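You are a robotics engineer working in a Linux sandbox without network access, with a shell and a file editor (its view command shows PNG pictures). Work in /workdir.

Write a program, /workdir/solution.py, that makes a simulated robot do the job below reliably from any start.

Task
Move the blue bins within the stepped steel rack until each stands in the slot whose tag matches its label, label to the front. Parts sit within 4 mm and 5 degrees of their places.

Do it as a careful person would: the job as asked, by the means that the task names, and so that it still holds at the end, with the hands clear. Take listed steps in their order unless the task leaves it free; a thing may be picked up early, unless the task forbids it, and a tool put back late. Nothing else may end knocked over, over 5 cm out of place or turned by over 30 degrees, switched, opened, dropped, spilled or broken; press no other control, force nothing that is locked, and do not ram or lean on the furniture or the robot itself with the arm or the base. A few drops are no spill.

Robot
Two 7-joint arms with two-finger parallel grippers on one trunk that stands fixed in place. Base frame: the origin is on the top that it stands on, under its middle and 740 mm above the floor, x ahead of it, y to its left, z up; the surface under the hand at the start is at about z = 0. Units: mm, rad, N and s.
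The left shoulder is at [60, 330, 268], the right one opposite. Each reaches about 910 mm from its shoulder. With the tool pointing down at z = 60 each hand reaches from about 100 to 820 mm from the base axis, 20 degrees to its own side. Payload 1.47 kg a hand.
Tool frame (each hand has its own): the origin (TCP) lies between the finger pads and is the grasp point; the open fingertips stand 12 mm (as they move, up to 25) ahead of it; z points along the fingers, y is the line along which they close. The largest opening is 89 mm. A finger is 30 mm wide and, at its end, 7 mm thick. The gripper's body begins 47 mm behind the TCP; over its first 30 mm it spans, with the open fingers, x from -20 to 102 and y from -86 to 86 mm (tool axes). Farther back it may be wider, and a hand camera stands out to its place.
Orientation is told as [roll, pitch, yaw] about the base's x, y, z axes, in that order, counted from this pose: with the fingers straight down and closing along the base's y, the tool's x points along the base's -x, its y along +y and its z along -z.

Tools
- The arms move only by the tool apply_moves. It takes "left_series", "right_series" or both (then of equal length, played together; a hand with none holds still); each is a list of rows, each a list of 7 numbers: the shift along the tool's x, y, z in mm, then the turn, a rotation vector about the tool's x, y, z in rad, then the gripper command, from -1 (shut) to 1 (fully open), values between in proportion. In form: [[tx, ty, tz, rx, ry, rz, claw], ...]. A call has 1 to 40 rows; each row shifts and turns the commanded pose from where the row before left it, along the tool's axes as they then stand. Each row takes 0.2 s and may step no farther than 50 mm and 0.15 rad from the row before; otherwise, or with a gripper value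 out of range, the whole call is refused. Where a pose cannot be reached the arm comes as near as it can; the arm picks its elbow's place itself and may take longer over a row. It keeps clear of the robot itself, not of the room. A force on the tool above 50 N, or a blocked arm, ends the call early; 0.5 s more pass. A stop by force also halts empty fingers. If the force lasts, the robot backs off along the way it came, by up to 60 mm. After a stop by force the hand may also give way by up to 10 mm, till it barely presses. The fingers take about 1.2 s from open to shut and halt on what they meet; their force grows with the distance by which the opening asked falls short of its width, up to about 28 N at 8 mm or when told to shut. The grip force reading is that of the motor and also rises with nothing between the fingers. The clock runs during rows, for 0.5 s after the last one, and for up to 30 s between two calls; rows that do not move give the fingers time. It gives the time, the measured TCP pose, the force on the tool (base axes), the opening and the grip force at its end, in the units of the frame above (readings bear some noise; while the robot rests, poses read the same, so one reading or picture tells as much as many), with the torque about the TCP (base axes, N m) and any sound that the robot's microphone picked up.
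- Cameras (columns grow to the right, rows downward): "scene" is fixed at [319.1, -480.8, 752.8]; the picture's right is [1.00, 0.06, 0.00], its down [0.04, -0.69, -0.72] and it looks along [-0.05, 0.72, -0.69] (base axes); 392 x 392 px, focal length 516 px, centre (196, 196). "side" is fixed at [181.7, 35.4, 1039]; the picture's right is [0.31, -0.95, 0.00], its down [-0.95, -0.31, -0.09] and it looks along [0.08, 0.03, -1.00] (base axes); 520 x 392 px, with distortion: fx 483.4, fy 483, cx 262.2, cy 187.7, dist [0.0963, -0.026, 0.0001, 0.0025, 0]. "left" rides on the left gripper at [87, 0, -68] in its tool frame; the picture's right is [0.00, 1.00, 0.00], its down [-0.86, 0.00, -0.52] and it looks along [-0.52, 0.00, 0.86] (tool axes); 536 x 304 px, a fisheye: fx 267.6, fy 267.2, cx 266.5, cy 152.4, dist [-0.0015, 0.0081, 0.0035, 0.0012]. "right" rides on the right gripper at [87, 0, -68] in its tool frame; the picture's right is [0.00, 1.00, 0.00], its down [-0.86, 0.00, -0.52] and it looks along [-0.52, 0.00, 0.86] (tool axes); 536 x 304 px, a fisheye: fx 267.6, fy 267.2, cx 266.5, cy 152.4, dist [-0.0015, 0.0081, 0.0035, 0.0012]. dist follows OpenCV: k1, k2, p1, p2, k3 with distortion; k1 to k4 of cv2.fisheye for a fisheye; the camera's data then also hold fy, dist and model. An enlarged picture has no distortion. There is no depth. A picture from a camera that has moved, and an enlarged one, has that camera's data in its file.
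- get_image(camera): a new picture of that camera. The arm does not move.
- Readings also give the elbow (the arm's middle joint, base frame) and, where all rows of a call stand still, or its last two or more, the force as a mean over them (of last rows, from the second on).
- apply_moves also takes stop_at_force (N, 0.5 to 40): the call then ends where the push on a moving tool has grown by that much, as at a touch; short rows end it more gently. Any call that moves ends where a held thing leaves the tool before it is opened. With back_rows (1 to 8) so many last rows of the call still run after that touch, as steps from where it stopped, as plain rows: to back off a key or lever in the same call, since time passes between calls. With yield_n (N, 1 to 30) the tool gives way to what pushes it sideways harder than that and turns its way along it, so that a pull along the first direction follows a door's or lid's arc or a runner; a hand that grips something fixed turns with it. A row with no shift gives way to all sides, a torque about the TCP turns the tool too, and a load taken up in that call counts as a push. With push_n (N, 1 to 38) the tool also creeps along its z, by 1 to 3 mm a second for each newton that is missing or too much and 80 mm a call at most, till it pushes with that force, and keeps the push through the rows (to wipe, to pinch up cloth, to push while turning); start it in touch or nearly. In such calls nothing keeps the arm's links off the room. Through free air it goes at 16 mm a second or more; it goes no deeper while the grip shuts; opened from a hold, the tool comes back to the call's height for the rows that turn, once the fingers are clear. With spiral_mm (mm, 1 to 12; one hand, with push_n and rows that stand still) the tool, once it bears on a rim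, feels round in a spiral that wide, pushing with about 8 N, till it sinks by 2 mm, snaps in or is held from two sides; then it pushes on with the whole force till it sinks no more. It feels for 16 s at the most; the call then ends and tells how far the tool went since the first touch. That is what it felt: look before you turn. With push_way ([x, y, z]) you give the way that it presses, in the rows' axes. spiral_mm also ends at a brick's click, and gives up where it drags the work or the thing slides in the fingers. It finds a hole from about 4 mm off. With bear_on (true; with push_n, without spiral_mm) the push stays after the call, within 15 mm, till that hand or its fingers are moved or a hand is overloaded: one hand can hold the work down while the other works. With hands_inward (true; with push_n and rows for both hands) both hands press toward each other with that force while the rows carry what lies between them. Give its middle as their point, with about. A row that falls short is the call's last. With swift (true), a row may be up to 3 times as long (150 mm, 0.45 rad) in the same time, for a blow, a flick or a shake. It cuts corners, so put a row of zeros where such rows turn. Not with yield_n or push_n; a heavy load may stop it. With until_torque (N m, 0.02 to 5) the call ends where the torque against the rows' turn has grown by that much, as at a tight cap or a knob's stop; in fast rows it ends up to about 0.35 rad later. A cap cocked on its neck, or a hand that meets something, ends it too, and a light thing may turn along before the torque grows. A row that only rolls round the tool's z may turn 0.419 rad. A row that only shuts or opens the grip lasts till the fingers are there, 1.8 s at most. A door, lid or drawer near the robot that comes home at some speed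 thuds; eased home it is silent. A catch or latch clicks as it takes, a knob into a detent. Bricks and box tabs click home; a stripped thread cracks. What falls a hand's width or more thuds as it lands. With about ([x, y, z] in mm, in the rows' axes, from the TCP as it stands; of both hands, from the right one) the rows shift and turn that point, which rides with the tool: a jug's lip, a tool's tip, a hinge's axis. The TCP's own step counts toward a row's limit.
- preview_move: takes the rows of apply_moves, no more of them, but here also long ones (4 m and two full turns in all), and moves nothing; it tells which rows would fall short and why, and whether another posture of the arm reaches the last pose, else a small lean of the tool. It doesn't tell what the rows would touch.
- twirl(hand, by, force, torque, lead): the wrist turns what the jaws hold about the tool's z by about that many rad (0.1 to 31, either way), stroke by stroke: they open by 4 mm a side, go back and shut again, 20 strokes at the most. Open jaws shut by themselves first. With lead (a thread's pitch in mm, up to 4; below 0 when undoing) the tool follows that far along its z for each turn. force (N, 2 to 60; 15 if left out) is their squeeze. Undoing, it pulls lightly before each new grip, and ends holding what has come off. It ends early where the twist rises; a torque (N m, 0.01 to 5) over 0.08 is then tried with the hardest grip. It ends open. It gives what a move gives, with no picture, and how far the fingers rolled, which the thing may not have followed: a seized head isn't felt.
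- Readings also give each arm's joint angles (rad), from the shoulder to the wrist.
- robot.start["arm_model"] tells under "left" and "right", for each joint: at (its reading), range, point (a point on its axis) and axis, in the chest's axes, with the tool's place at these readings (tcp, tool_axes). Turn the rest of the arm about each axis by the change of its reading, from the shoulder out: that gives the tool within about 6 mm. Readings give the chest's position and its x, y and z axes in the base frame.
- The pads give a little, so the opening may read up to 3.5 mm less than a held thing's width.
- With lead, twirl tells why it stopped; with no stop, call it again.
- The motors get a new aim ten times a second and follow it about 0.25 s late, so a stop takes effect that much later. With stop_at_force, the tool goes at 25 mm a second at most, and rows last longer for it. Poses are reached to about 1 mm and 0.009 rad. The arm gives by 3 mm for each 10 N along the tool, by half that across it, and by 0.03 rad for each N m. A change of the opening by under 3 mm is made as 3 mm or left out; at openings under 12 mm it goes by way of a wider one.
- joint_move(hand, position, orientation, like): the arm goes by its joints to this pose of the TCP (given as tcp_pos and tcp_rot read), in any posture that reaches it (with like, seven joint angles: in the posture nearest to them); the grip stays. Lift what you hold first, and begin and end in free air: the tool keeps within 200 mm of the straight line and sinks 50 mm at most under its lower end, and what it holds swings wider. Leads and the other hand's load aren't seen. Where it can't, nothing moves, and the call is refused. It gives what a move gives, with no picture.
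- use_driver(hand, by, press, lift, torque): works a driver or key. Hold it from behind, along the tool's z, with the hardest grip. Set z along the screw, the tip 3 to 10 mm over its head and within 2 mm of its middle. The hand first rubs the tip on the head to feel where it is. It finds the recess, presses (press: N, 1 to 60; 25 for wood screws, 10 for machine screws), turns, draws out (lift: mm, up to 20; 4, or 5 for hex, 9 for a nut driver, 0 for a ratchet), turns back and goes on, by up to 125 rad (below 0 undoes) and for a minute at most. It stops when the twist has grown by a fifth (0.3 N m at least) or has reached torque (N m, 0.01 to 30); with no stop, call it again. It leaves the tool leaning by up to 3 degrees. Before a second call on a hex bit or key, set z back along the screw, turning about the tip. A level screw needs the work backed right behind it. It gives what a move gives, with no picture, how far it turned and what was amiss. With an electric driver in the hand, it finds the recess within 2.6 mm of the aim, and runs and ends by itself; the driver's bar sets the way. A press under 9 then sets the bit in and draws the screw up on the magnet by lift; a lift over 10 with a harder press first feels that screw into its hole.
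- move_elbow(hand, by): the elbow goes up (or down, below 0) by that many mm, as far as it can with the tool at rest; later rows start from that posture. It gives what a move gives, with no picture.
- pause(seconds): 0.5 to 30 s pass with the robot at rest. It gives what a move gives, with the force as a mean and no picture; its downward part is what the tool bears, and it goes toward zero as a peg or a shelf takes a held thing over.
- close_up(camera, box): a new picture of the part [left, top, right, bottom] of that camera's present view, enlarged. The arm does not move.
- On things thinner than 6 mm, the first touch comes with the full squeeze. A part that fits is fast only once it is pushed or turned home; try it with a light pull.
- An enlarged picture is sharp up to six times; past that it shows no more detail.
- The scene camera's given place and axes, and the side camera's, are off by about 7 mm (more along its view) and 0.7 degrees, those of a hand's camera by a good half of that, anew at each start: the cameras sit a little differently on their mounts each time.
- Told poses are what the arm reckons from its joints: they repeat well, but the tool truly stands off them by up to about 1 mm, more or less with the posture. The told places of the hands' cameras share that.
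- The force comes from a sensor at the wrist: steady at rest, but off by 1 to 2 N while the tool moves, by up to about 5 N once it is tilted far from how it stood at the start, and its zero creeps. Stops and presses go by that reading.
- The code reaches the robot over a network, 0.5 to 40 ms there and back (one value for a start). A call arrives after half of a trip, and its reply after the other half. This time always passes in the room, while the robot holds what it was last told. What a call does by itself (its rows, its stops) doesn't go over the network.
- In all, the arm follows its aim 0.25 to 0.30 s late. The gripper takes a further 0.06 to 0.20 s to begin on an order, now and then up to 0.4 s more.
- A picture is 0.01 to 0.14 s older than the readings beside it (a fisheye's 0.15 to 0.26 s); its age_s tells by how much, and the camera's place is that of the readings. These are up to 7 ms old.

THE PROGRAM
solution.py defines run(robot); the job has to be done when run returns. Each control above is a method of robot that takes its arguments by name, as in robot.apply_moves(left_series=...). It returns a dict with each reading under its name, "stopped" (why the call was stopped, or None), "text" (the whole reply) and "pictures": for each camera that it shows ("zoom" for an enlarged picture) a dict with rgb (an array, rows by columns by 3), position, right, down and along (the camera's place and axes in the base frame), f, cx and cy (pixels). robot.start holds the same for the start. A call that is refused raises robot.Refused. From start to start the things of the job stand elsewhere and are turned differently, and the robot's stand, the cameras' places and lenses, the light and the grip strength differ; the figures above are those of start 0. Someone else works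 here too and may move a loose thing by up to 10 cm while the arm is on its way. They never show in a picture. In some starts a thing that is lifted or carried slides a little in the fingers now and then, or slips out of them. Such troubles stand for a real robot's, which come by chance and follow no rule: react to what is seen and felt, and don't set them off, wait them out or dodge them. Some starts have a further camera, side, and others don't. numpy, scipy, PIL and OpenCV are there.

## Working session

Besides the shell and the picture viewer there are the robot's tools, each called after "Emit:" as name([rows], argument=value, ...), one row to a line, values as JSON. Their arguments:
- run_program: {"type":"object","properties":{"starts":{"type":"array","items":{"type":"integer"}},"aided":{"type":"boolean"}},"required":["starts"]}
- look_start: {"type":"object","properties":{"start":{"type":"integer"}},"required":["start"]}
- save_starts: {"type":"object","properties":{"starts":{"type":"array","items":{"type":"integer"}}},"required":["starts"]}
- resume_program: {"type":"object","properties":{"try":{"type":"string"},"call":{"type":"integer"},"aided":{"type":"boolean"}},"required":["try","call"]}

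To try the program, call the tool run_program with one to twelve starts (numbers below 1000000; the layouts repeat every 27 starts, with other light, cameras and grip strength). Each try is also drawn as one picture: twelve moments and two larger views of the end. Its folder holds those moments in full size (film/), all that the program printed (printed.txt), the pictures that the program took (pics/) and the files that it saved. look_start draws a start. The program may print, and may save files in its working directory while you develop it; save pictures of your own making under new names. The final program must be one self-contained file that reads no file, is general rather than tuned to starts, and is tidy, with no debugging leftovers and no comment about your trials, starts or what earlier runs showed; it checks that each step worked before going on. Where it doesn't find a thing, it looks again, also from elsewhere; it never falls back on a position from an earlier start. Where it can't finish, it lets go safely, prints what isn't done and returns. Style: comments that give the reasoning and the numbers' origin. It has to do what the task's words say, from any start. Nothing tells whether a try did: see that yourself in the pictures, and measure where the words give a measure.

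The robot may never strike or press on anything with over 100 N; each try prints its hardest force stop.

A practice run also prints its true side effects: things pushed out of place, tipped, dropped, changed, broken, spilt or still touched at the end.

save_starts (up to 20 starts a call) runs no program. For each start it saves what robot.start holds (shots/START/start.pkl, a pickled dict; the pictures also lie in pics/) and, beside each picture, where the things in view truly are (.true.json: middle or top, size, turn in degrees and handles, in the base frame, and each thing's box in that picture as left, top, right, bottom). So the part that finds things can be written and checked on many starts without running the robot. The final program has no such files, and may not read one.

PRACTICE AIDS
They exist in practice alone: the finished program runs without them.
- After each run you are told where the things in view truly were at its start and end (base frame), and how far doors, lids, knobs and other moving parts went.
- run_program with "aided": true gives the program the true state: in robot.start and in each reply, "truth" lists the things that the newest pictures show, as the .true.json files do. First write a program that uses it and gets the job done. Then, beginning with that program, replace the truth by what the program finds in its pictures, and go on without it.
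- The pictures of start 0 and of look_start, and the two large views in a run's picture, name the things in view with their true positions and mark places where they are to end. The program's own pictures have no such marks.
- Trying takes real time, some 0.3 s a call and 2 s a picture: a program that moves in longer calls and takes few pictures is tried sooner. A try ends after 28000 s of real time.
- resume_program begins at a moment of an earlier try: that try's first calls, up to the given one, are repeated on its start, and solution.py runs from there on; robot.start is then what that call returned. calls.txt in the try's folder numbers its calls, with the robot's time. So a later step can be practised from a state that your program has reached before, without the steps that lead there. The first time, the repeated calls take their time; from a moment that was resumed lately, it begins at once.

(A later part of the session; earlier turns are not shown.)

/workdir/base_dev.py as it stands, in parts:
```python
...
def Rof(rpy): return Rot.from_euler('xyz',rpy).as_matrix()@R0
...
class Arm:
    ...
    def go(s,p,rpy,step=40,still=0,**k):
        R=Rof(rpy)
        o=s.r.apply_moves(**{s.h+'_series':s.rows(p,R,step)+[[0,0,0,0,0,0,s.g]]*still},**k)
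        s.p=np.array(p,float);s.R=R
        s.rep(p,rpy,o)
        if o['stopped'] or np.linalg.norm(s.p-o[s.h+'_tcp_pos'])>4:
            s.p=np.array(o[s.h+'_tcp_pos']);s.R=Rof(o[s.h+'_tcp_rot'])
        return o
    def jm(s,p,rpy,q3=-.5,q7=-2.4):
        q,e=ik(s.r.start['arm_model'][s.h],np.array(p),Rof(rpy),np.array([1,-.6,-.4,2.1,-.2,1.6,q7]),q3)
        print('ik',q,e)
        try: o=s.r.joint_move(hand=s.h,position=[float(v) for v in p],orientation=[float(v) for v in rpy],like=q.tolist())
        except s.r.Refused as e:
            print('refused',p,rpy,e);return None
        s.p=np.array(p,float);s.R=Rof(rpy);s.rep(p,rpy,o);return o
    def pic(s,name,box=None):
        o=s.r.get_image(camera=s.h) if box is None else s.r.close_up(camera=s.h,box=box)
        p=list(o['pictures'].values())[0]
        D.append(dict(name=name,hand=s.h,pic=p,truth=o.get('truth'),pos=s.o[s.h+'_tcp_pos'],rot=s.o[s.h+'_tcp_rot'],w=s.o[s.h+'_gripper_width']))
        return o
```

View /workdir/v/a.png

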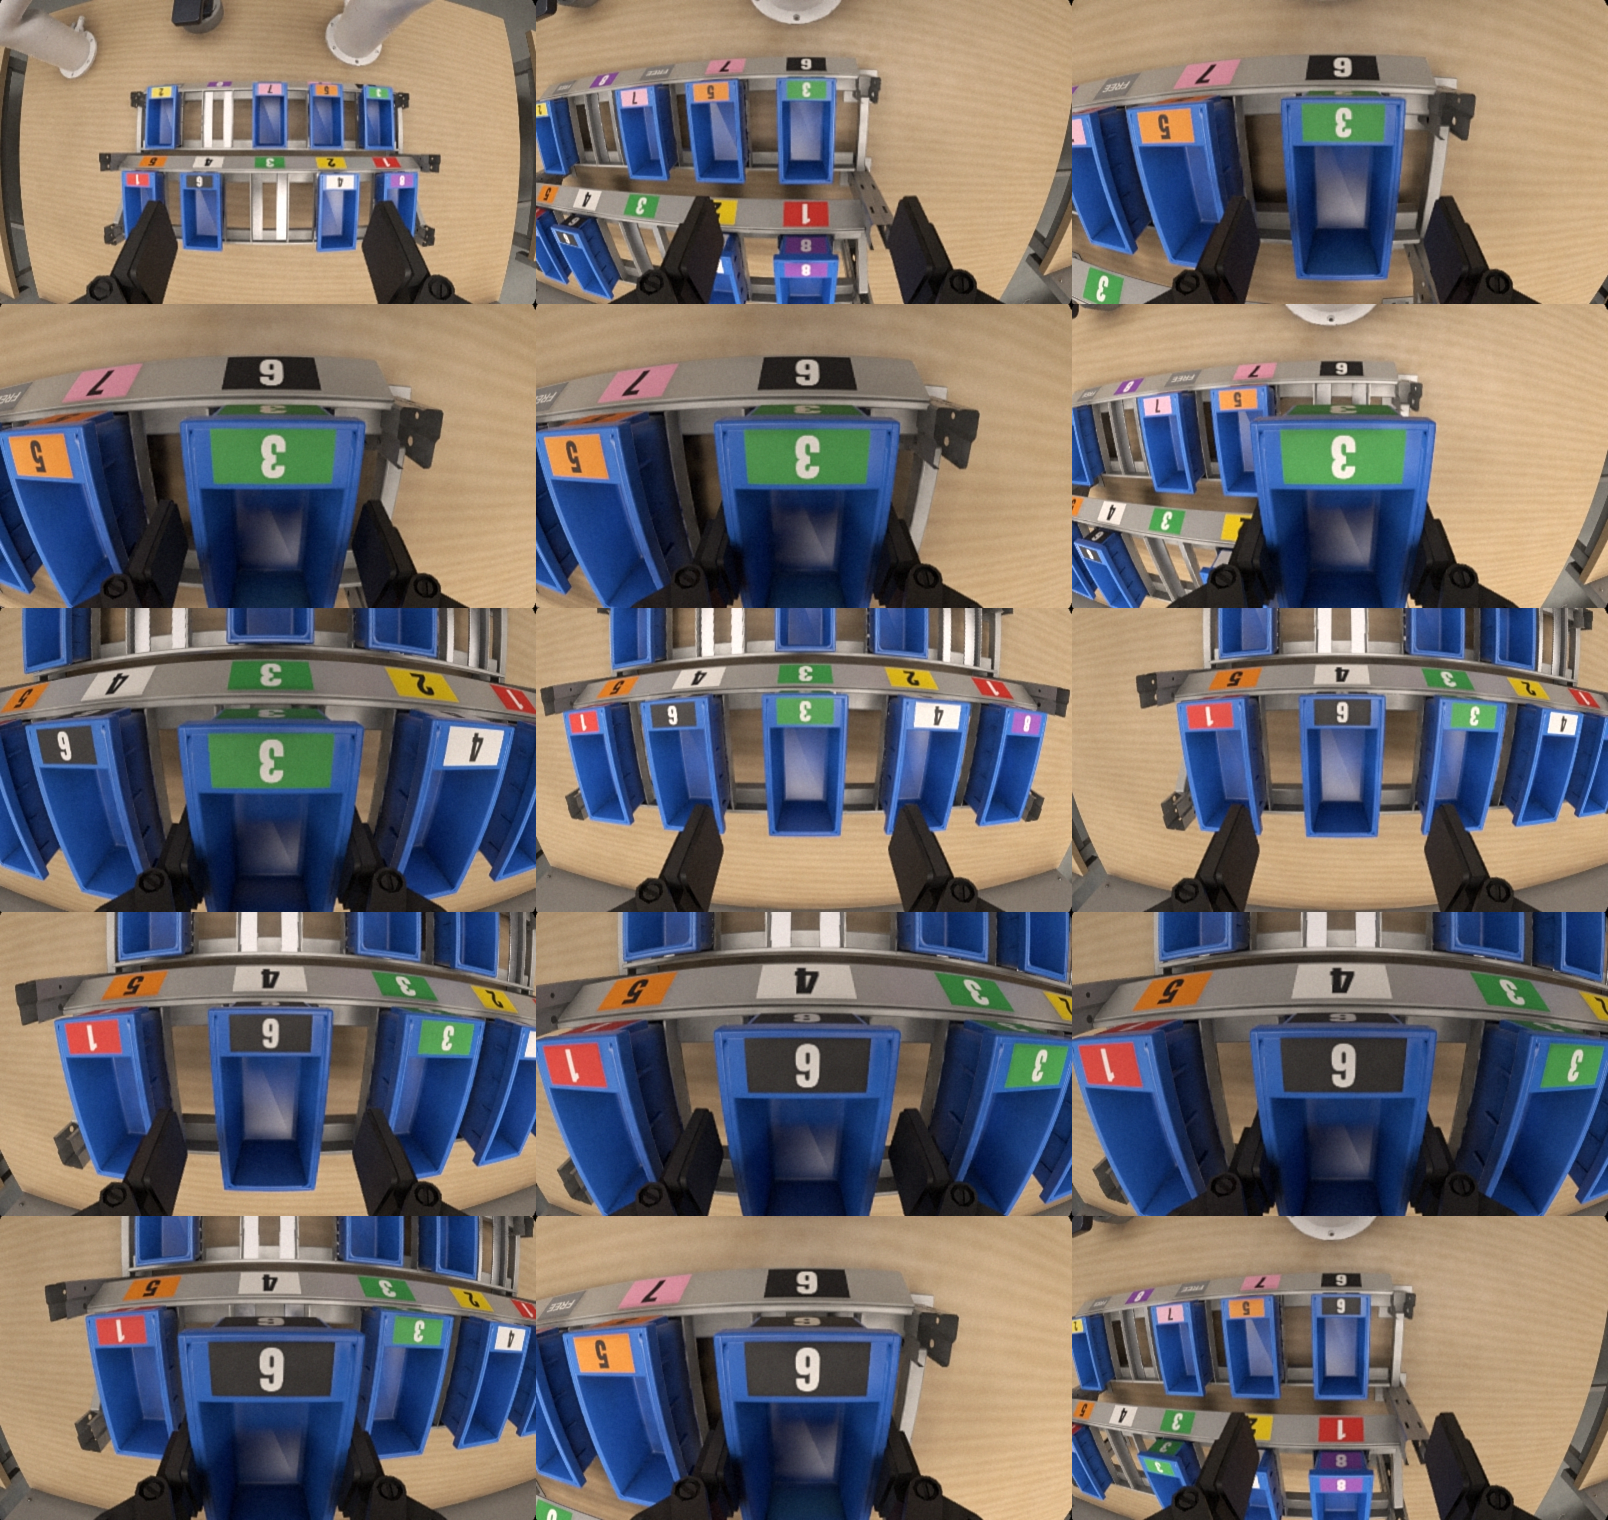

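```bash
cd /workdir; cat base_dev.py > solution.py; cat >> solution.py <<'E'
last=[None]
def rep(s,p,rpy,o):
    s.o=o
    tcp=np.array(o[s.h+'_tcp_pos'])
    T=o.get('truth',[])
    ch=[(np.round(np.array(t['centre'])-tcp,1).tolist(),t['yaw'],t['tilt']) for t in T if last[0] is not None and not any(t['centre']==u['centre'] and t['yaw']==u['yaw'] and t['tilt']==u['tilt'] for u in last[0])]
    last[0]=(last[0] or [])[-60:]+T
    print('%.1f'%o['time_s'],np.array(p),'err',tcp-p,'q7',o[s.h+'_joint angles'][6],'w',o[s.h+'_gripper_width'],o[s.h+'_finger_force'],'F',o[s.h+'_ft_force'],(o['stopped'] or '')[:70],[(k,o[k]) for k in o if k not in s.r.start and 'joints allow' not in k and 'mean' not in k and 'stopped' not in k],ch)
Arm.rep=rep
def run(robot):
    try: main(robot)
    finally: pickle.dump(D,open('D.pkl','wb'))
def main(robot):
    L=Arm(robot,'left');Rr=Arm(robot,'right')
    c=np.array([t['centre'] for t in robot.start['truth']]);x0=c[:,0].min();y0=(c[:,1].max()+c[:,1].min())/2
    Rr.go([380,-480,380],[0,0,0])
    L.go([L.p[0],L.p[1],400],[0,0,0])
    L.jm([330,60,500],[0,.45,0]);o=L.pic('ov')
    def view(cam,rpy,name):
        L.go(np.array(cam)-Rof(rpy)@[87,0,-68],rpy,still=1);L.pic(name)
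    view([x0-20,y0+96,400],[0,.3,0],'s1')
    view([x0-20,y0-96,400],[0,.3,0],'s2')
    view([x0+40,y0-20,400],[0,.45,1.5],'s3')
    view([x0-20,y0,400],[0,.3,0],'s4')
    slot=lambda r,k:np.array([x0+146*r,y0+192-96*k,85+83*r])
    P=[0,.2,0]
    G=14
    for a,b in [((0,0),(1,2)),((1,3),(0,0)),((1,1),(1,3)),((0,4),(1,1)),((1,0),(0,3)),((1,4),(1,0)),((0,1),(1,4)),((0,2),(0,1))]:
        A=slot(*a);B=slot(*b);print('MOVE',a,b)
        L.g=.8
        L.go([A[0],A[1],235],P)
        L.go(A+[0,0,45],P,still=1);L.pic('pre')
        L.go(A+[0,0,-G],P,step=15)
        L.g=-1;L.go(L.p,P,still=1)
        L.go(A+[0,0,8],P,step=10)
        o=L.go([A[0],A[1],235],P)
        if o['stopped']: break
        o=L.go([B[0],B[1],235],P)
        if o['stopped']: break
        o=L.go(B+[0,0,20],P,still=1)
        if o['stopped']: break
        L.pic('ins')
        L.go(B+[0,0,-G-4],P,step=3,stop_at_force=3)
        L.g=.8;L.go(L.p,P,still=1)
        L.go([B[0],B[1],235],P)
    else: return
    print('LOST',o['text']);L.pic('lost')
    L.g=1;L.go(L.p+[0,0,100],P,still=3);L.pic('lost2')
    view([x0-20,y0,400],[0,.3,0],'lost3')
E
```

```text
(no output)
```

Emit:
run_program(starts=[1,2,3,4,5,6,7,8,9,10,11,12], aided=true)

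```text
start 1: the program ran to its end; ended at 157 s after 116 calls; force stops 0; side effects: none; picture: runs/006_start1/film.png
truly, at the start (base frame, mm): numbered bin middle [338.0, -192.0, 143.0], turned -90.0 degrees; numbered bin middle [192.0, -192.0, 60.0], turned -90.0 degrees; numbered bin middle [192.0, 192.0, 60.0], turned -90.0 degrees; numbered bin middle [338.0, 96.0, 143.0], turned -90.0 degrees; numbered bin middle [192.0, 96.0, 60.0], turned -90.0 degrees; numbered bin middle [338.0, -96.0, 143.0], turned -90.0 degrees; numbered bin middle [192.0, 0.0, 60.0], turned -90.0 degrees; numbered bin middle [338.0, 192.0, 143.0], turned -90.0 degrees
truly, at the end (base frame, mm): numbered bin middle [338.0, 192.0, 143.0], turned -90.0 degrees; numbered bin middle [337.0, 96.0, 143.0], turned -90.0 degrees; numbered bin middle [338.0, 0.0, 143.0], turned -90.0 degrees; numbered bin middle [339.0, -96.0, 143.0], turned -90.0 degrees; numbered bin middle [339.0, -191.0, 143.0], turned -90.0 degrees; numbered bin middle [192.0, 192.0, 60.0], turned -90.0 degrees; numbered bin middle [192.0, 96.0, 60.0], turned -90.0 degrees; numbered bin middle [193.0, -95.0, 60.0], turned -90.0 degrees
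21.8 [192.  96. 235.] err [0.1 0.1 0.3] q7 -2.21 w 79.6 0.1 F [0.6, 0.1, 0.1]  [] []
123.2 [192.  96. 130.] err [ 0.4 -0.4  0.3] q7 -2.271 w 79.6 0.1 F [0.5, 0.0, -0.1]  [] []
124.7 [192.  96.  71.] err [ 0.3  0.1 -0.2] q7 -2.335 w 79.6 0.1 F [0.5, 0.1, 0.4]  [] []
126.5 [192.  96.  71.] err [0.3 0.1 0. ] q7 -2.337 w 57.5 27.5 F [0.6, 0.4, 0.3]  [] []
127.6 [192.  96.  93.] err [0.3 0.5 0.3] q7 -2.307 w 57.5 27.3 F [0.4, 0.1, -0.5]  [] [([-0.3, -0.5, -11.3], -90.0, 0)]
129.0 [192.  96. 235.] err [0.  0.2 0.5] q7 -2.211 w 57.5 27.7 F [0.9, 0.2, -0.7]  [] [([0.0, -0.2, -10.5], -90.0, 0)]
132.1 [ 338. -192.  235.] err [1.4 0.6 0.7] q7 -2.19 w 57.5 27.0 F [-0.1, 0.0, -0.7]  [] [([-0.4, 0.4, -11.7], -90.0, 0)]
134.1 [ 338. -192.  188.] err [ 0.8  1.1 -0.9] q7 -2.208 w 57.5 27.1 F [0.3, 0.1, -0.6]  [] [([0.2, -0.1, -11.1], -90.0, 0)]
137.4 [ 338. -192.  150.] err [1.2 0.3 4.2] q7 -2.22 w 57.5 27.6 F [0.1, 0.0, 0.5] stopped in row 13 (left hand): the force on the tool changed by as muc [] [([-0.2, -0.3, -11.2], -90.0, 0)]
138.4 [ 339.2 -191.7  154.2] err [-0.9  0.7  0.2] q7 -2.218 w 80.2 0.1 F [0.0, -0.2, 0.1]  [] [([0.7, 0.0, -11.4], -90.0, 0)]
139.5 [ 338. -192.  235.] err [-1.   0.3  0.1] q7 -2.175 w 80.2 0.1 F [-0.1, 0.5, -0.2]  [] []
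MOVE (0, 2) (0, 1)
141.5 [192.   0. 235.] err [-0.9  0.4 -0.5] q7 -2.122 w 80.2 0.0 F [-0.2, 0.2, -0.2]  [] []
142.8 [192.   0. 130.] err [-0.4  0.3  0.1] q7 -2.194 w 80.2 0.1 F [0.0, -0.1, 0.1]  [] []
144.2 [192.   0.  71.] err [-0.7  0.1 -0.4] q7 -2.255 w 80.2 0.0 F [0.2, 0.3, -0.1]  [] []
146.0 [192.   0.  71.] err [-0.7  0.   0. ] q7 -2.255 w 57.5 27.7 F [0.2, 0.4, 0.6]  [] []
147.1 [192.   0.  93.] err [-0.4  0.1  0.3] q7 -2.229 w 57.5 27.1 F [0.2, 0.0, -0.6]  [] [([0.4, -0.1, -11.3], -90.0, 0)]
148.5 [192.   0. 235.] err [-1.5  0.1  0. ] q7 -2.131 w 57.5 27.1 F [0.3, 0.0, -0.7]  [] [([1.5, -0.1, -11.0], -90.0, 0)]
149.6 [192.  96. 235.] err [-1.4  0.3 -0.7] q7 -2.204 w 57.5 27.0 F [0.1, 0.2, -0.8]  [] [([0.4, -0.3, -11.3], -90.0, 0)]
151.2 [192.  96. 105.] err [-0.8  0.4  0. ] q7 -2.29 w 57.5 27.4 F [0.0, -0.1, -0.9]  [] [([0.8, -0.4, -11.0], -90.0, 0)]
154.5 [192.  96.  67.] err [-0.3  0.   4.1] q7 -2.334 w 57.5 26.9 F [0.3, 0.4, 0.3] stopped in row 13 (left hand): the force on the tool changed by as muc [] [([0.3, 0.0, -11.1], -90.0, 0)]
155.4 [191.7  96.   71.1] err [ 0.   0.  -0.1] q7 -2.334 w 80.2 0.1 F [0.5, -0.1, 0.0]  [] []
157.0 [192.  96. 235.] err [-0.9  0.   0. ] q7 -2.201 w 80.2 0.0 F [-0.4, -0.3, 0.3]  [] []

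start 2: the program ran to its end; ended at 154 s after 116 calls; force stops 0; side effects: none; picture: runs/006_start2/film.png
truly, at the start (base frame, mm): numbered bin middle [388.0, -142.0, 143.0], turned -90.0 degrees; numbered bin middle [242.0, -142.0, 60.0], turned -90.0 degrees; numbered bin middle [242.0, 242.0, 60.0], turned -90.0 degrees; numbered bin middle [388.0, 146.0, 143.0], turned -90.0 degrees; numbered bin middle [242.0, 146.0, 60.0], turned -90.0 degrees; numbered bin middle [388.0, -46.0, 143.0], turned -90.0 degrees; numbered bin middle [242.0, 50.0, 60.0], turned -90.0 degrees; numbered bin middle [388.0, 242.0, 143.0], turned -90.0 degrees
truly, at the end (base frame, mm): numbered bin middle [388.0, 242.0, 143.0], turned -90.0 degrees; numbered bin middle [389.0, 146.0, 143.0], turned -90.0 degrees; numbered bin middle [388.0, 50.0, 143.0], turned -90.0 degrees; numbered bin middle [387.0, -46.0, 143.0], turned -90.0 degrees; numbered bin middle [389.0, -142.0, 143.0], turned -90.0 degrees; numbered bin middle [242.0, 243.0, 60.0], turned -90.0 degrees; numbered bin middle [242.0, 146.0, 60.0], turned -90.0 degrees; numbered bin middle [242.0, -45.0, 60.0], turned -90.0 degrees
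) (1, 4)
120.2 [242. 146. 235.] err [-0.3  0.5  0. ] q7 -2.403 w 80.3 0.1 F [-0.3, 0.0, 0.0]  [] []
121.6 [242. 146. 130.] err [0.2 0.4 0.1] q7 -2.457 w 80.3 0.0 F [-0.3, 0.1, -0.1]  [] []
123.0 [242. 146.  71.] err [0.  0.3 0.1] q7 -2.512 w 80.3 0.1 F [-0.2, -0.3, 0.1]  [] []
124.5 [242. 146.  71.] err [-0.1  0.   0.2] q7 -2.513 w 57.6 26.8 F [-0.4, -0.8, 0.5]  [] []
125.7 [242. 146.  93.] err [-0.4  0.2  0.1] q7 -2.487 w 57.6 27.2 F [-0.2, 0.1, -0.5]  [] [([0.4, 0.8, -11.1], -90.0, 0)]
127.0 [242. 146. 235.] err [-0.8  0.2  0.4] q7 -2.405 w 57.6 27.0 F [-0.1, 0.0, -0.6]  [] [([-0.2, -0.2, -11.4], -90.0, 0)]
129.4 [ 388. -142.  235.] err [ 0.6  0.1 -0.3] q7 -2.297 w 57.6 27.4 F [-0.5, -0.1, -0.6]  [] [([0.4, -0.1, -10.7], -90.0, 0)]
130.6 [ 388. -142.  188.] err [0.  0.  0.1] q7 -2.325 w 57.6 26.8 F [-0.5, -0.4, -1.0]  [] [([0.0, 0.0, -11.1], -90.0, 0)]
133.9 [ 388. -142.  150.] err [ 0.8 -0.1  4. ] q7 -2.337 w 57.6 26.7 F [0.0, -1.1, 0.5] stopped in row 13 (left hand): the force on the tool changed by as muc [] [([0.2, 0.1, -11.0], -90.0, 0)]
134.8 [ 388.8 -142.1  154. ] err [0. 0. 0.] q7 -2.337 w 80.3 0.1 F [-0.2, -0.6, 0.4]  [] []
136.0 [ 388. -142.  235.] err [-1.1  0.1 -0.2] q7 -2.297 w 80.3 0.1 F [-0.6, 0.0, 0.2]  [] []
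MOVE (0, 2) (0, 1)
138.1 [242.  50. 235.] err [-1.  -0.2  0. ] q7 -2.279 w 80.3 0.1 F [0.0, 0.0, 0.0]  [] []
139.5 [242.  50. 130.] err [ 0.  -0.3  0.5] q7 -2.346 w 80.3 0.0 F [-0.1, -0.1, 0.2]  [] []
140.9 [242.  50.  71.] err [-0.5 -0.5  0.1] q7 -2.405 w 80.3 0.0 F [-0.1, -0.2, 0.2]  [] []
142.6 [242.  50.  71.] err [-0.5 -0.6  0.3] q7 -2.403 w 57.6 27.1 F [-0.5, -0.8, 0.1]  [] []
143.8 [242.  50.  93.] err [-0.4 -0.4  0.2] q7 -2.379 w 57.6 26.7 F [0.4, -0.1, -0.7]  [] [([0.4, 0.4, -11.2], -90.0, 0)]
145.3 [242.  50. 235.] err [-1.  -0.2  0.7] q7 -2.286 w 57.6 27.2 F [0.2, 0.3, -0.6]  [] [([1.0, 0.2, -10.7], -90.0, 0)]
146.6 [242. 146. 235.] err [-1.1  0.   0.6] q7 -2.388 w 57.6 26.9 F [-0.3, -0.2, -0.5]  [] [([0.1, 0.0, -10.6], -90.0, 0)]
148.1 [242. 146. 105.] err [-0.8  0.5  0.3] q7 -2.459 w 57.6 26.7 F [0.0, -0.1, -0.1]  [] [([-0.2, 0.5, -11.3], -90.0, 0)]
151.4 [242. 146.  67.] err [-0.2 -0.3  4.3] q7 -2.496 w 57.6 27.0 F [-0.2, -0.1, 0.6] stopped in row 13 (left hand): the force on the tool changed by as muc [] [([0.2, 0.3, -11.3], -90.0, 0)]
152.4 [241.8 145.7  71.3] err [ 0.1  0.  -0.1] q7 -2.496 w 80.3 0.0 F [-0.1, -0.1, 0.2]  [] []
153.9 [242. 146. 235.] err [-0.8  1.  -0.3] q7 -2.389 w 80.3 0.0 F [-0.2, 0.2, 0.0]  [] []

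start 3: the program ran to its end; ended at 165 s after 116 calls; force stops 0; side effects: none; picture: runs/006_start3/film.png
truly, at the start (base frame, mm): numbered bin middle [388.0, -42.0, 143.0], turned -90.0 degrees; numbered bin middle [242.0, -42.0, 60.0], turned -90.0 degrees; numbered bin middle [242.0, 342.0, 60.0], turned -90.0 degrees; numbered bin middle [388.0, 246.0, 143.0], turned -90.0 degrees; numbered bin middle [242.0, 246.0, 60.0], turned -90.0 degrees; numbered bin middle [388.0, 54.0, 143.0], turned -90.0 degrees; numbered bin middle [242.0, 150.0, 60.0], turned -90.0 degrees; numbered bin middle [388.0, 342.0, 143.0], turned -90.0 degrees
truly, at the end (base frame, mm): numbered bin middle [387.0, 342.0, 143.0], turned -90.0 degrees; numbered bin middle [388.0, 246.0, 143.0], turned -90.0 degrees; numbered bin middle [389.0, 151.0, 143.0], turned -90.0 degrees; numbered bin middle [389.0, 54.0, 143.0], turned -90.0 degrees; numbered bin middle [390.0, -41.0, 143.0], turned -90.0 degrees; numbered bin middle [238.0, 341.0, 64.0], turned -90.0 degrees; numbered bin middle [242.0, 246.0, 60.0], turned -90.0 degrees; numbered bin middle [242.0, 56.0, 60.0], turned -90.0 degrees
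 4)
130.6 [242. 246. 235.] err [-1.1  0.9  0.1] q7 -2.543 w 80.5 0.1 F [0.2, 0.4, -0.1]  [] []
132.0 [242. 246. 130.] err [-0.6  1.  -0.3] q7 -2.573 w 80.5 0.1 F [0.0, 0.1, -0.1]  [] []
133.4 [242. 246.  71.] err [0.  0.6 0.3] q7 -2.601 w 80.5 0.0 F [0.2, -0.2, -0.3]  [] []
135.2 [242. 246.  71.] err [0.  0.1 0.1] q7 -2.602 w 57.2 27.0 F [-1.6, -4.7, 0.5]  [] []
136.4 [242. 246.  93.] err [-0.4  0.5  0.1] q7 -2.588 w 57.5 26.9 F [0.0, 0.1, -0.5]  [] [([0.4, 0.5, -11.1], -90.0, 0)]
137.8 [242. 246. 235.] err [-1.   0.4  0.2] q7 -2.539 w 57.5 27.2 F [0.2, 0.4, -0.8]  [] [([-2.0, 0.6, -25.2], -90.0, 8)]
141.1 [388. -42. 235.] err [-2.1  1.5  0.7] q7 -2.438 w 57.5 27.0 F [0.2, 0.0, -0.8]  [] [([-1.9, 0.5, -24.7], -90.0, 8)]
143.1 [388. -42. 188.] err [-1.6 -0.2  0.5] q7 -2.459 w 57.5 27.7 F [0.2, 0.0, -1.0]  [] [([-1.4, 1.2, -24.5], -90.0, 8)]
145.0 [388. -42. 150.] err [-1.3  0.5 24.6] q7 -2.466 w 57.5 27.1 F [0.2, 0.0, 0.6] stopped in row 7 (left hand): the force on the tool changed by as much [] [([-1.7, 0.5, -24.6], -90.0, 8)]
146.0 [386.7 -41.5 174.6] err [-0.2  0.  -0.2] q7 -2.459 w 79.5 0.0 F [0.1, 0.0, -0.1]  [] [([3.5, 0.5, -31.4], -90.0, 0)]
147.0 [388. -42. 235.] err [-0.9  0.1 -0.6] q7 -2.428 w 79.5 0.1 F [0.3, 0.4, -0.1]  [] []
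MOVE (0, 2) (0, 1)
149.1 [242. 150. 235.] err [-1.1 -0.6  0.3] q7 -2.384 w 79.5 0.0 F [0.3, -0.3, 0.3]  [] []
150.5 [242. 150. 130.] err [-1.  -0.4  0.8] q7 -2.436 w 79.5 0.0 F [0.1, 0.1, 0.1]  [] []
151.9 [242. 150.  71.] err [-1.  -0.5  0.5] q7 -2.494 w 79.5 0.1 F [-0.2, 0.4, 0.3]  [] []
154.1 [242. 150.  71.] err [-1.  -0.5  0.7] q7 -2.496 w 57.5 27.3 F [-0.3, 0.3, 0.3]  [] []
155.3 [242. 150.  93.] err [-0.4 -0.4  0.4] q7 -2.47 w 57.5 27.1 F [0.0, 0.4, -0.9]  [] [([0.4, 0.4, -11.4], -90.0, 0)]
156.7 [242. 150. 235.] err [-0.7 -0.1  0.3] q7 -2.388 w 57.5 27.0 F [0.0, 0.1, -0.4]  [] [([0.7, 0.1, -11.3], -90.0, 0)]
157.9 [242. 246. 235.] err [-1.  -0.6  0.3] q7 -2.531 w 57.5 27.5 F [-0.2, 0.0, -0.8]  [] [([1.0, -0.4, -12.3], -90.0, 0)]
159.5 [242. 246. 105.] err [-1.2 -0.4  0.8] q7 -2.569 w 57.5 27.1 F [0.1, 0.0, -0.7]  [] [([0.2, -0.6, -11.8], -90.0, 0)]
162.8 [242. 246.  67.] err [-0.7 -0.4  4.8] q7 -2.59 w 57.5 28.0 F [0.3, -0.3, 0.4] stopped in row 13 (left hand): the force on the tool changed by as muc [] [([0.7, 0.4, -11.8], -90.0, 0)]
163.8 [241.3 245.6  71.8] err [-0.3  0.1 -0.1] q7 -2.59 w 80.5 0.1 F [-0.1, 0.2, 0.0]  [] []
165.5 [242. 246. 235.] err [-0.9  0.2 -0.5] q7 -2.529 w 80.5 0.0 F [0.2, -0.1, 0.2]  [] []

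start 4: the program ran to its end; ended at 153 s after 116 calls; force stops 0; side effects: none; picture: runs/006_start4/film.png
truly, at the start (base frame, mm): numbered bin middle [338.0, -192.0, 143.0], turned -90.0 degrees; numbered bin middle [192.0, -192.0, 60.0], turned -90.0 degrees; numbered bin middle [192.0, 192.0, 60.0], turned -90.0 degrees; numbered bin middle [338.0, 96.0, 143.0], turned -90.0 degrees; numbered bin middle [192.0, 96.0, 60.0], turned -90.0 degrees; numbered bin middle [338.0, -96.0, 143.0], turned -90.0 degrees; numbered bin middle [192.0, 0.0, 60.0], turned -90.0 degrees; numbered bin middle [338.0, 192.0, 143.0], turned -90.0 degrees
truly, at the end (base frame, mm): numbered bin middle [339.0, 192.0, 143.0], turned -90.0 degrees; numbered bin middle [337.0, 96.0, 143.0], turned -90.0 degrees; numbered bin middle [337.0, 0.0, 143.0], turned -90.0 degrees; numbered bin middle [338.0, -96.0, 143.0], turned -90.0 degrees; numbered bin middle [336.0, -192.0, 147.0], turned -90.0 degrees; numbered bin middle [193.0, 192.0, 60.0], turned -90.0 degrees; numbered bin middle [192.0, 95.0, 60.0], turned -90.0 degrees; numbered bin middle [189.0, -95.0, 64.0], turned -90.0 degrees
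] err [-0.8  0.4  0.1] q7 -2.225 w 80.4 0.1 F [-0.2, 0.1, -0.2]  [] []
120.8 [192.  96. 130.] err [-0.5  0.6  0. ] q7 -2.288 w 80.4 0.1 F [0.1, -0.1, -0.1]  [] []
122.1 [192.  96.  71.] err [-0.1 -0.2 -0.1] q7 -2.347 w 80.4 0.0 F [0.1, 0.0, 0.0]  [] []
124.2 [192.  96.  71.] err [-0.1 -0.1  0. ] q7 -2.349 w 57.6 23.0 F [0.1, -0.1, 0.1]  [] []
125.4 [192.  96.  93.] err [-0.2  0.7 -0.3] q7 -2.321 w 57.6 24.3 F [0.0, -0.1, -0.6]  [] [([-1.8, 0.3, -20.7], -90.0, 5)]
126.7 [192.  96. 235.] err [-0.9  0.7 -0.7] q7 -2.227 w 57.6 24.0 F [0.1, 0.2, -0.9]  [] [([-2.1, 0.3, -21.3], -90.0, 5)]
129.1 [ 338. -192.  235.] err [-0.4  0.1  0.4] q7 -2.161 w 57.6 23.6 F [0.0, -0.3, -0.4]  [] [([-2.6, -0.1, -24.4], -90.0, 4)]
130.3 [ 338. -192.  188.] err [-1.   0.3  0.2] q7 -2.19 w 57.6 24.6 F [0.1, -0.1, -0.5]  [] [([-2.0, -0.3, -24.2], -90.0, 4)]
132.3 [ 338. -192.  150.] err [-0.3  0.3 21.6] q7 -2.196 w 57.6 24.2 F [0.3, 0.2, 0.6] stopped in row 8 (left hand): the force on the tool changed by as much [] [([-1.7, -0.3, -24.6], -90.0, 4)]
133.3 [ 337.7 -191.7  171.6] err [-0.1  0.  -0.1] q7 -2.196 w 79.6 0.1 F [0.1, -0.1, 0.2]  [] [([-1.6, -0.3, -24.5], -90.0, 5)]
134.2 [ 338. -192.  235.] err [-0.9  0.1 -0.5] q7 -2.164 w 79.6 0.1 F [0.2, -0.3, -0.3]  [] []
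MOVE (0, 2) (0, 1)
136.3 [192.   0. 235.] err [0.4 0.2 0.2] q7 -2.135 w 79.6 0.1 F [0.0, -0.1, 0.0]  [] []
137.7 [192.   0. 130.] err [-0.1  0.2  0.5] q7 -2.199 w 79.6 0.0 F [0.2, -0.2, 0.3]  [] []
139.1 [192.   0.  71.] err [-0.1  0.1  0.1] q7 -2.255 w 79.6 0.0 F [0.1, -0.1, 0.3]  [] []
141.6 [192.   0.  71.] err [0.1 0.1 0.3] q7 -2.255 w 57.6 23.8 F [0.2, -0.3, 0.3]  [] []
142.7 [192.   0.  93.] err [-0.1 -0.6  1. ] q7 -2.229 w 57.6 23.6 F [0.1, -0.1, -0.7]  [] [([0.1, -0.4, -11.0], -90.0, 0)]
144.1 [192.   0. 235.] err [-0.4  0.8  0. ] q7 -2.14 w 57.6 23.5 F [0.1, -0.3, -0.8]  [] [([-0.6, 0.2, -11.0], -90.0, 0)]
145.2 [192.  96. 235.] err [ 0.   0.6 -0.3] q7 -2.224 w 57.6 23.7 F [0.0, 0.1, 0.0]  [] [([0.0, -0.6, -10.7], -90.0, 0)]
146.8 [192.  96. 105.] err [-0.1  0.1  0.3] q7 -2.304 w 57.6 23.5 F [0.0, -0.2, -0.5]  [] [([0.1, -0.1, -11.3], -90.0, 0)]
150.0 [192.  96.  67.] err [ 0.7 -0.4  4.2] q7 -2.344 w 57.6 23.7 F [-0.2, 0.3, 0.7] stopped in row 13 (left hand): the force on the tool changed by as muc [] [([-0.7, -0.6, -11.2], -90.0, 0)]
151.0 [192.7  95.6  71.2] err [0. 0. 0.] q7 -2.344 w 80.4 0.0 F [-0.1, 0.0, 0.1]  [] []
152.5 [192.  96. 235.] err [-0.6  0.4  0.6] q7 -2.22 w 80.4 0.1 F [-0.2, -0.2, 0.1]  [] []

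start 5: the program ran to its end; ended at 162 s after 116 calls; force stops 0; side effects: none; picture: runs/006_start5/film.png
truly, at the start (base frame, mm): numbered bin middle [388.0, -142.0, 143.0], turned -90.0 degrees; numbered bin middle [242.0, -142.0, 60.0], turned -90.0 degrees; numbered bin middle [242.0, 242.0, 60.0], turned -90.0 degrees; numbered bin middle [388.0, 146.0, 143.0], turned -90.0 degrees; numbered bin middle [242.0, 146.0, 60.0], turned -90.0 degrees; numbered bin middle [388.0, -46.0, 143.0], turned -90.0 degrees; numbered bin middle [242.0, 50.0, 60.0], turned -90.0 degrees; numbered bin middle [388.0, 242.0, 143.0], turned -90.0 degrees
truly, at the end (base frame, mm): numbered bin middle [387.0, 243.0, 143.0], turned -90.0 degrees; numbered bin middle [387.0, 147.0, 143.0], turned -90.0 degrees; numbered bin middle [388.0, 50.0, 143.0], turned -90.0 degrees; numbered bin middle [388.0, -45.0, 143.0], turned -90.0 degrees; numbered bin middle [388.0, -141.0, 143.0], turned -90.0 degrees; numbered bin middle [242.0, 243.0, 60.0], turned -90.0 degrees; numbered bin middle [242.0, 147.0, 60.0], turned -90.0 degrees; numbered bin middle [243.0, -46.0, 60.0], turned -90.0 degrees
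5.] err [-0.8 -0.7 -0.2] q7 -2.363 w 80.5 0.1 F [-0.4, 0.1, -0.1]  [] []
127.3 [242. 146. 130.] err [ 0.1  0.  -0.2] q7 -2.421 w 80.5 0.1 F [-0.5, -0.2, 0.2]  [] []
128.7 [242. 146.  71.] err [ 0.3 -0.3 -0.8] q7 -2.48 w 80.5 0.1 F [-0.4, 0.0, 0.1]  [] []
130.8 [242. 146.  71.] err [ 0.3 -0.4 -0.3] q7 -2.482 w 57.5 26.4 F [-0.5, 0.6, 0.7]  [] []
131.9 [242. 146.  93.] err [ 0.2  0.  -0.5] q7 -2.454 w 57.5 26.9 F [-0.5, 0.0, -0.8]  [] [([-0.2, 1.0, -10.5], -90.0, 0)]
133.3 [242. 146. 235.] err [-0.5  0.1 -0.4] q7 -2.367 w 57.5 26.8 F [-0.5, -0.2, -1.2]  [] [([-0.5, 0.9, -10.6], -90.0, 0)]
136.4 [ 388. -142.  235.] err [-0.4  0.9 -0.8] q7 -2.327 w 57.5 26.9 F [-0.3, 0.3, -0.5]  [] [([0.4, 1.1, -10.2], -90.0, 0)]
137.6 [ 388. -142.  188.] err [-0.7  0.3 -0.4] q7 -2.342 w 57.5 26.7 F [-0.6, -0.1, -0.6]  [] [([0.7, 0.7, -10.6], -90.0, 0)]
140.8 [ 388. -142.  150.] err [0.  0.3 3.6] q7 -2.356 w 57.5 26.8 F [-0.8, 0.3, 0.4] stopped in row 13 (left hand): the force on the tool changed by as muc [] [([0.0, 0.7, -9.6], -90.0, 0)]
141.8 [ 388.  -141.7  153.6] err [0. 0. 0.] q7 -2.356 w 80.5 0.1 F [-0.6, 0.0, 0.1]  [] [([0.0, 0.7, -10.6], -90.0, 0)]
142.9 [ 388. -142.  235.] err [-0.8  0.1 -0.6] q7 -2.306 w 80.5 0.0 F [-0.8, 0.0, -0.6]  [] []
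MOVE (0, 2) (0, 1)
145.6 [242.  50. 235.] err [ 0.5 -1.   2.3] q7 -2.25 w 80.5 0.1 F [-0.6, 0.0, 0.1]  [] []
147.8 [242.  50. 130.] err [ 0.4 -0.3  1. ] q7 -2.32 w 80.5 0.1 F [-0.5, 0.2, 0.2]  [] []
149.2 [242.  50.  71.] err [-0.2 -0.7  0.2] q7 -2.386 w 80.5 0.0 F [-0.7, 0.1, 0.2]  [] []
151.4 [242.  50.  71.] err [-0.2 -0.7  0.5] q7 -2.386 w 57.5 26.9 F [-0.3, -0.1, 0.3]  [] []
152.6 [242.  50.  93.] err [ 0.  -0.1  0.9] q7 -2.358 w 57.5 26.8 F [-0.3, 0.0, -0.7]  [] [([0.0, 0.1, -11.9], -90.0, 0)]
153.9 [242.  50. 235.] err [-0.7 -0.4  1.5] q7 -2.258 w 57.5 27.2 F [-0.5, -0.1, -0.2]  [] [([-0.3, 0.4, -11.5], -90.0, 0)]
155.1 [242. 146. 235.] err [-0.7 -0.3  0.6] q7 -2.351 w 57.5 26.9 F [-0.6, 0.2, -0.6]  [] [([-0.3, 0.3, -11.6], -90.0, 0)]
156.6 [242. 146. 105.] err [-1.   0.1  0.4] q7 -2.421 w 57.5 26.9 F [-0.5, 0.0, -0.5]  [] [([0.0, 0.9, -11.4], -90.0, 0)]
159.9 [242. 146.  67.] err [-0.1  0.1  4.9] q7 -2.461 w 57.5 27.0 F [-0.7, -0.1, 0.4] stopped in row 13 (left hand): the force on the tool changed by as muc [] [([0.1, 0.9, -11.9], -90.0, 0)]
160.8 [241.9 146.1  71.9] err [0.1 0.  0. ] q7 -2.473 w 80.5 0.0 F [-0.5, 0.1, -0.1]  [] []
162.4 [242. 146. 235.] err [ 0.   0.6 -0.3] q7 -2.363 w 80.5 0.0 F [-0.5, 0.0, -0.2]  [] []

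start 6: the program ran to its end; ended at 163 s after 116 calls; force stops 0; side effects: none; picture: runs/006_start6/film.png
truly, at the start (base frame, mm): numbered bin middle [388.0, -42.0, 143.0], turned -90.0 degrees; numbered bin middle [242.0, -42.0, 60.0], turned -90.0 degrees; numbered bin middle [242.0, 342.0, 60.0], turned -90.0 degrees; numbered bin middle [388.0, 246.0, 143.0], turned -90.0 degrees; numbered bin middle [242.0, 246.0, 60.0], turned -90.0 degrees; numbered bin middle [388.0, 54.0, 143.0], turned -90.0 degrees; numbered bin middle [242.0, 150.0, 60.0], turned -90.0 degrees; numbered bin middle [388.0, 342.0, 143.0], turned -90.0 degrees
truly, at the end (base frame, mm): numbered bin middle [389.0, 343.0, 143.0], turned -90.0 degrees; numbered bin middle [388.0, 246.0, 143.0], turned -90.0 degrees; numbered bin middle [389.0, 150.0, 143.0], turned -90.0 degrees; numbered bin middle [388.0, 54.0, 143.0], turned -90.0 degrees; numbered bin middle [387.0, -43.0, 143.0], turned -90.0 degrees; numbered bin middle [241.0, 343.0, 60.0], turned -90.0 degrees; numbered bin middle [243.0, 247.0, 60.0], turned -90.0 degrees; numbered bin middle [242.0, 53.0, 60.0], turned -90.0 degrees
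1, 4)
128.3 [242. 246. 235.] err [-0.7 -0.1 -0.7] q7 -2.539 w 80.5 0.1 F [-0.6, 0.1, 0.2]  [] []
129.6 [242. 246. 130.] err [-0.6  0.4  0. ] q7 -2.571 w 80.5 0.0 F [-0.2, 0.1, -0.2]  [] []
131.0 [242. 246.  71.] err [0.3 0.1 0.1] q7 -2.599 w 80.5 0.0 F [-0.2, -0.1, 0.1]  [] []
132.5 [242. 246.  71.] err [ 0.2  0.2 -0.1] q7 -2.599 w 57.5 24.9 F [-0.4, 0.0, 0.1]  [] []
133.6 [242. 246.  93.] err [-0.3  0.4  0. ] q7 -2.587 w 57.5 24.6 F [-0.3, -0.1, -0.7]  [] [([0.3, -0.4, -11.0], -90.0, 0)]
135.0 [242. 246. 235.] err [-1.2 -0.3 -0.2] q7 -2.536 w 57.5 24.0 F [-0.3, 0.1, -0.9]  [] [([0.2, 0.3, -10.8], -90.0, 0)]
138.1 [388. -42. 235.] err [-1.2  0.6  0.5] q7 -2.433 w 57.5 24.7 F [-0.4, 0.2, -0.7]  [] [([-0.8, -0.6, -10.5], -90.0, 0)]
140.0 [388. -42. 188.] err [-1.4 -0.3 -0.1] q7 -2.452 w 57.5 24.5 F [-0.4, 0.0, -0.6]  [] [([-0.6, -0.7, -10.9], -90.0, 0)]
143.2 [388. -42. 150.] err [-0.8 -0.5  3.8] q7 -2.471 w 57.5 24.6 F [-0.6, 0.2, 0.5] stopped in row 13 (left hand): the force on the tool changed by as muc [] [([-0.2, -0.5, -10.8], -90.0, 0)]
144.1 [387.2 -42.5 153.8] err [0. 0. 0.] q7 -2.471 w 80.5 0.1 F [-0.3, 0.2, 0.0]  [] []
145.2 [388. -42. 235.] err [-0.6  0.7 -0.4] q7 -2.429 w 80.5 0.0 F [-0.4, 0.1, -0.4]  [] []
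MOVE (0, 2) (0, 1)
147.3 [242. 150. 235.] err [0.2 0.7 0.5] q7 -2.391 w 80.5 0.1 F [-0.6, -0.1, 0.0]  [] []
148.7 [242. 150. 130.] err [0.7 0.7 0.5] q7 -2.44 w 80.5 0.0 F [-0.3, 0.1, 0.1]  [] []
150.0 [242. 150.  71.] err [1.  0.8 0. ] q7 -2.494 w 80.5 0.0 F [-0.7, 0.0, 0.0]  [] []
152.1 [242. 150.  71.] err [0.9 0.9 0.1] q7 -2.494 w 57.5 24.3 F [-0.4, 0.1, 0.1]  [] [([-0.9, 0.1, -11.1], -90.0, 0)]
153.2 [242. 150.  93.] err [ 1.1  0.9 -0.4] q7 -2.47 w 57.5 24.7 F [-0.4, -0.3, -0.7]  [] [([-1.1, 0.1, -10.6], -90.0, 0)]
154.5 [242. 150. 235.] err [0.2 1.2 1.1] q7 -2.391 w 57.5 24.8 F [-0.5, 0.1, -0.3]  [] [([-1.2, -0.2, -11.1], -90.0, 0)]
155.6 [242. 246. 235.] err [0.4 0.8 0.1] q7 -2.539 w 57.5 24.8 F [-0.3, 0.0, -1.0]  [] [([-0.4, 0.2, -11.1], -90.0, 0)]
157.2 [242. 246. 105.] err [0.5 0.8 0.3] q7 -2.573 w 57.5 24.3 F [-0.3, -0.1, -0.9]  [] [([-0.5, 0.2, -11.3], -90.0, 0)]
160.4 [242. 246.  67.] err [1.5 0.6 3.9] q7 -2.592 w 57.5 23.9 F [-0.1, 0.1, 0.1] stopped in row 13 (left hand): the force on the tool changed by as muc [] [([-0.5, 0.4, -10.9], -90.0, 0)]
161.3 [243.5 246.6  70.9] err [-0.1  0.  -0.1] q7 -2.592 w 80.5 0.2 F [-0.4, 0.2, -0.3]  [] []
162.9 [242. 246. 235.] err [-0.6  0.   0.1] q7 -2.536 w 80.5 0.0 F [-0.1, 0.1, -0.3]  [] []

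start 7: the program ran to its end; ended at 156 s after 116 calls; force stops 0; side effects: none; picture: runs/006_start7/film.png
truly, at the start (base frame, mm): numbered bin middle [338.0, -192.0, 143.0], turned -90.0 degrees; numbered bin middle [192.0, -192.0, 60.0], turned -90.0 degrees; numbered bin middle [192.0, 192.0, 60.0], turned -90.0 degrees; numbered bin middle [338.0, 96.0, 143.0], turned -90.0 degrees; numbered bin middle [192.0, 96.0, 60.0], turned -90.0 degrees; numbered bin middle [338.0, -96.0, 143.0], turned -90.0 degrees; numbered bin middle [192.0, 0.0, 60.0], turned -90.0 degrees; numbered bin middle [338.0, 192.0, 143.0], turned -90.0 degrees
truly, at the end (base frame, mm): numbered bin middle [337.0, 192.0, 143.0], turned -90.0 degrees; numbered bin middle [337.0, 96.0, 143.0], turned -90.0 degrees; numbered bin middle [339.0, 0.0, 143.0], turned -90.0 degrees; numbered bin middle [339.0, -95.0, 143.0], turned -90.0 degrees; numbered bin middle [339.0, -192.0, 143.0], turned -90.0 degrees; numbered bin middle [191.0, 192.0, 60.0], turned -90.0 degrees; numbered bin middle [193.0, 97.0, 60.0], turned -90.0 degrees; numbered bin middle [193.0, -96.0, 60.0], turned -90.0 degrees
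0.0 F [0.2, -0.6, -0.1]  [] []
123.9 [192.  96. 130.] err [-0.2  1.5 -0.2] q7 -2.269 w 80.4 0.2 F [0.0, -0.1, -0.1]  [] []
125.3 [192.  96.  71.] err [-0.7  1.8 -1.3] q7 -2.334 w 80.4 0.1 F [-0.2, -0.4, -0.3]  [] []
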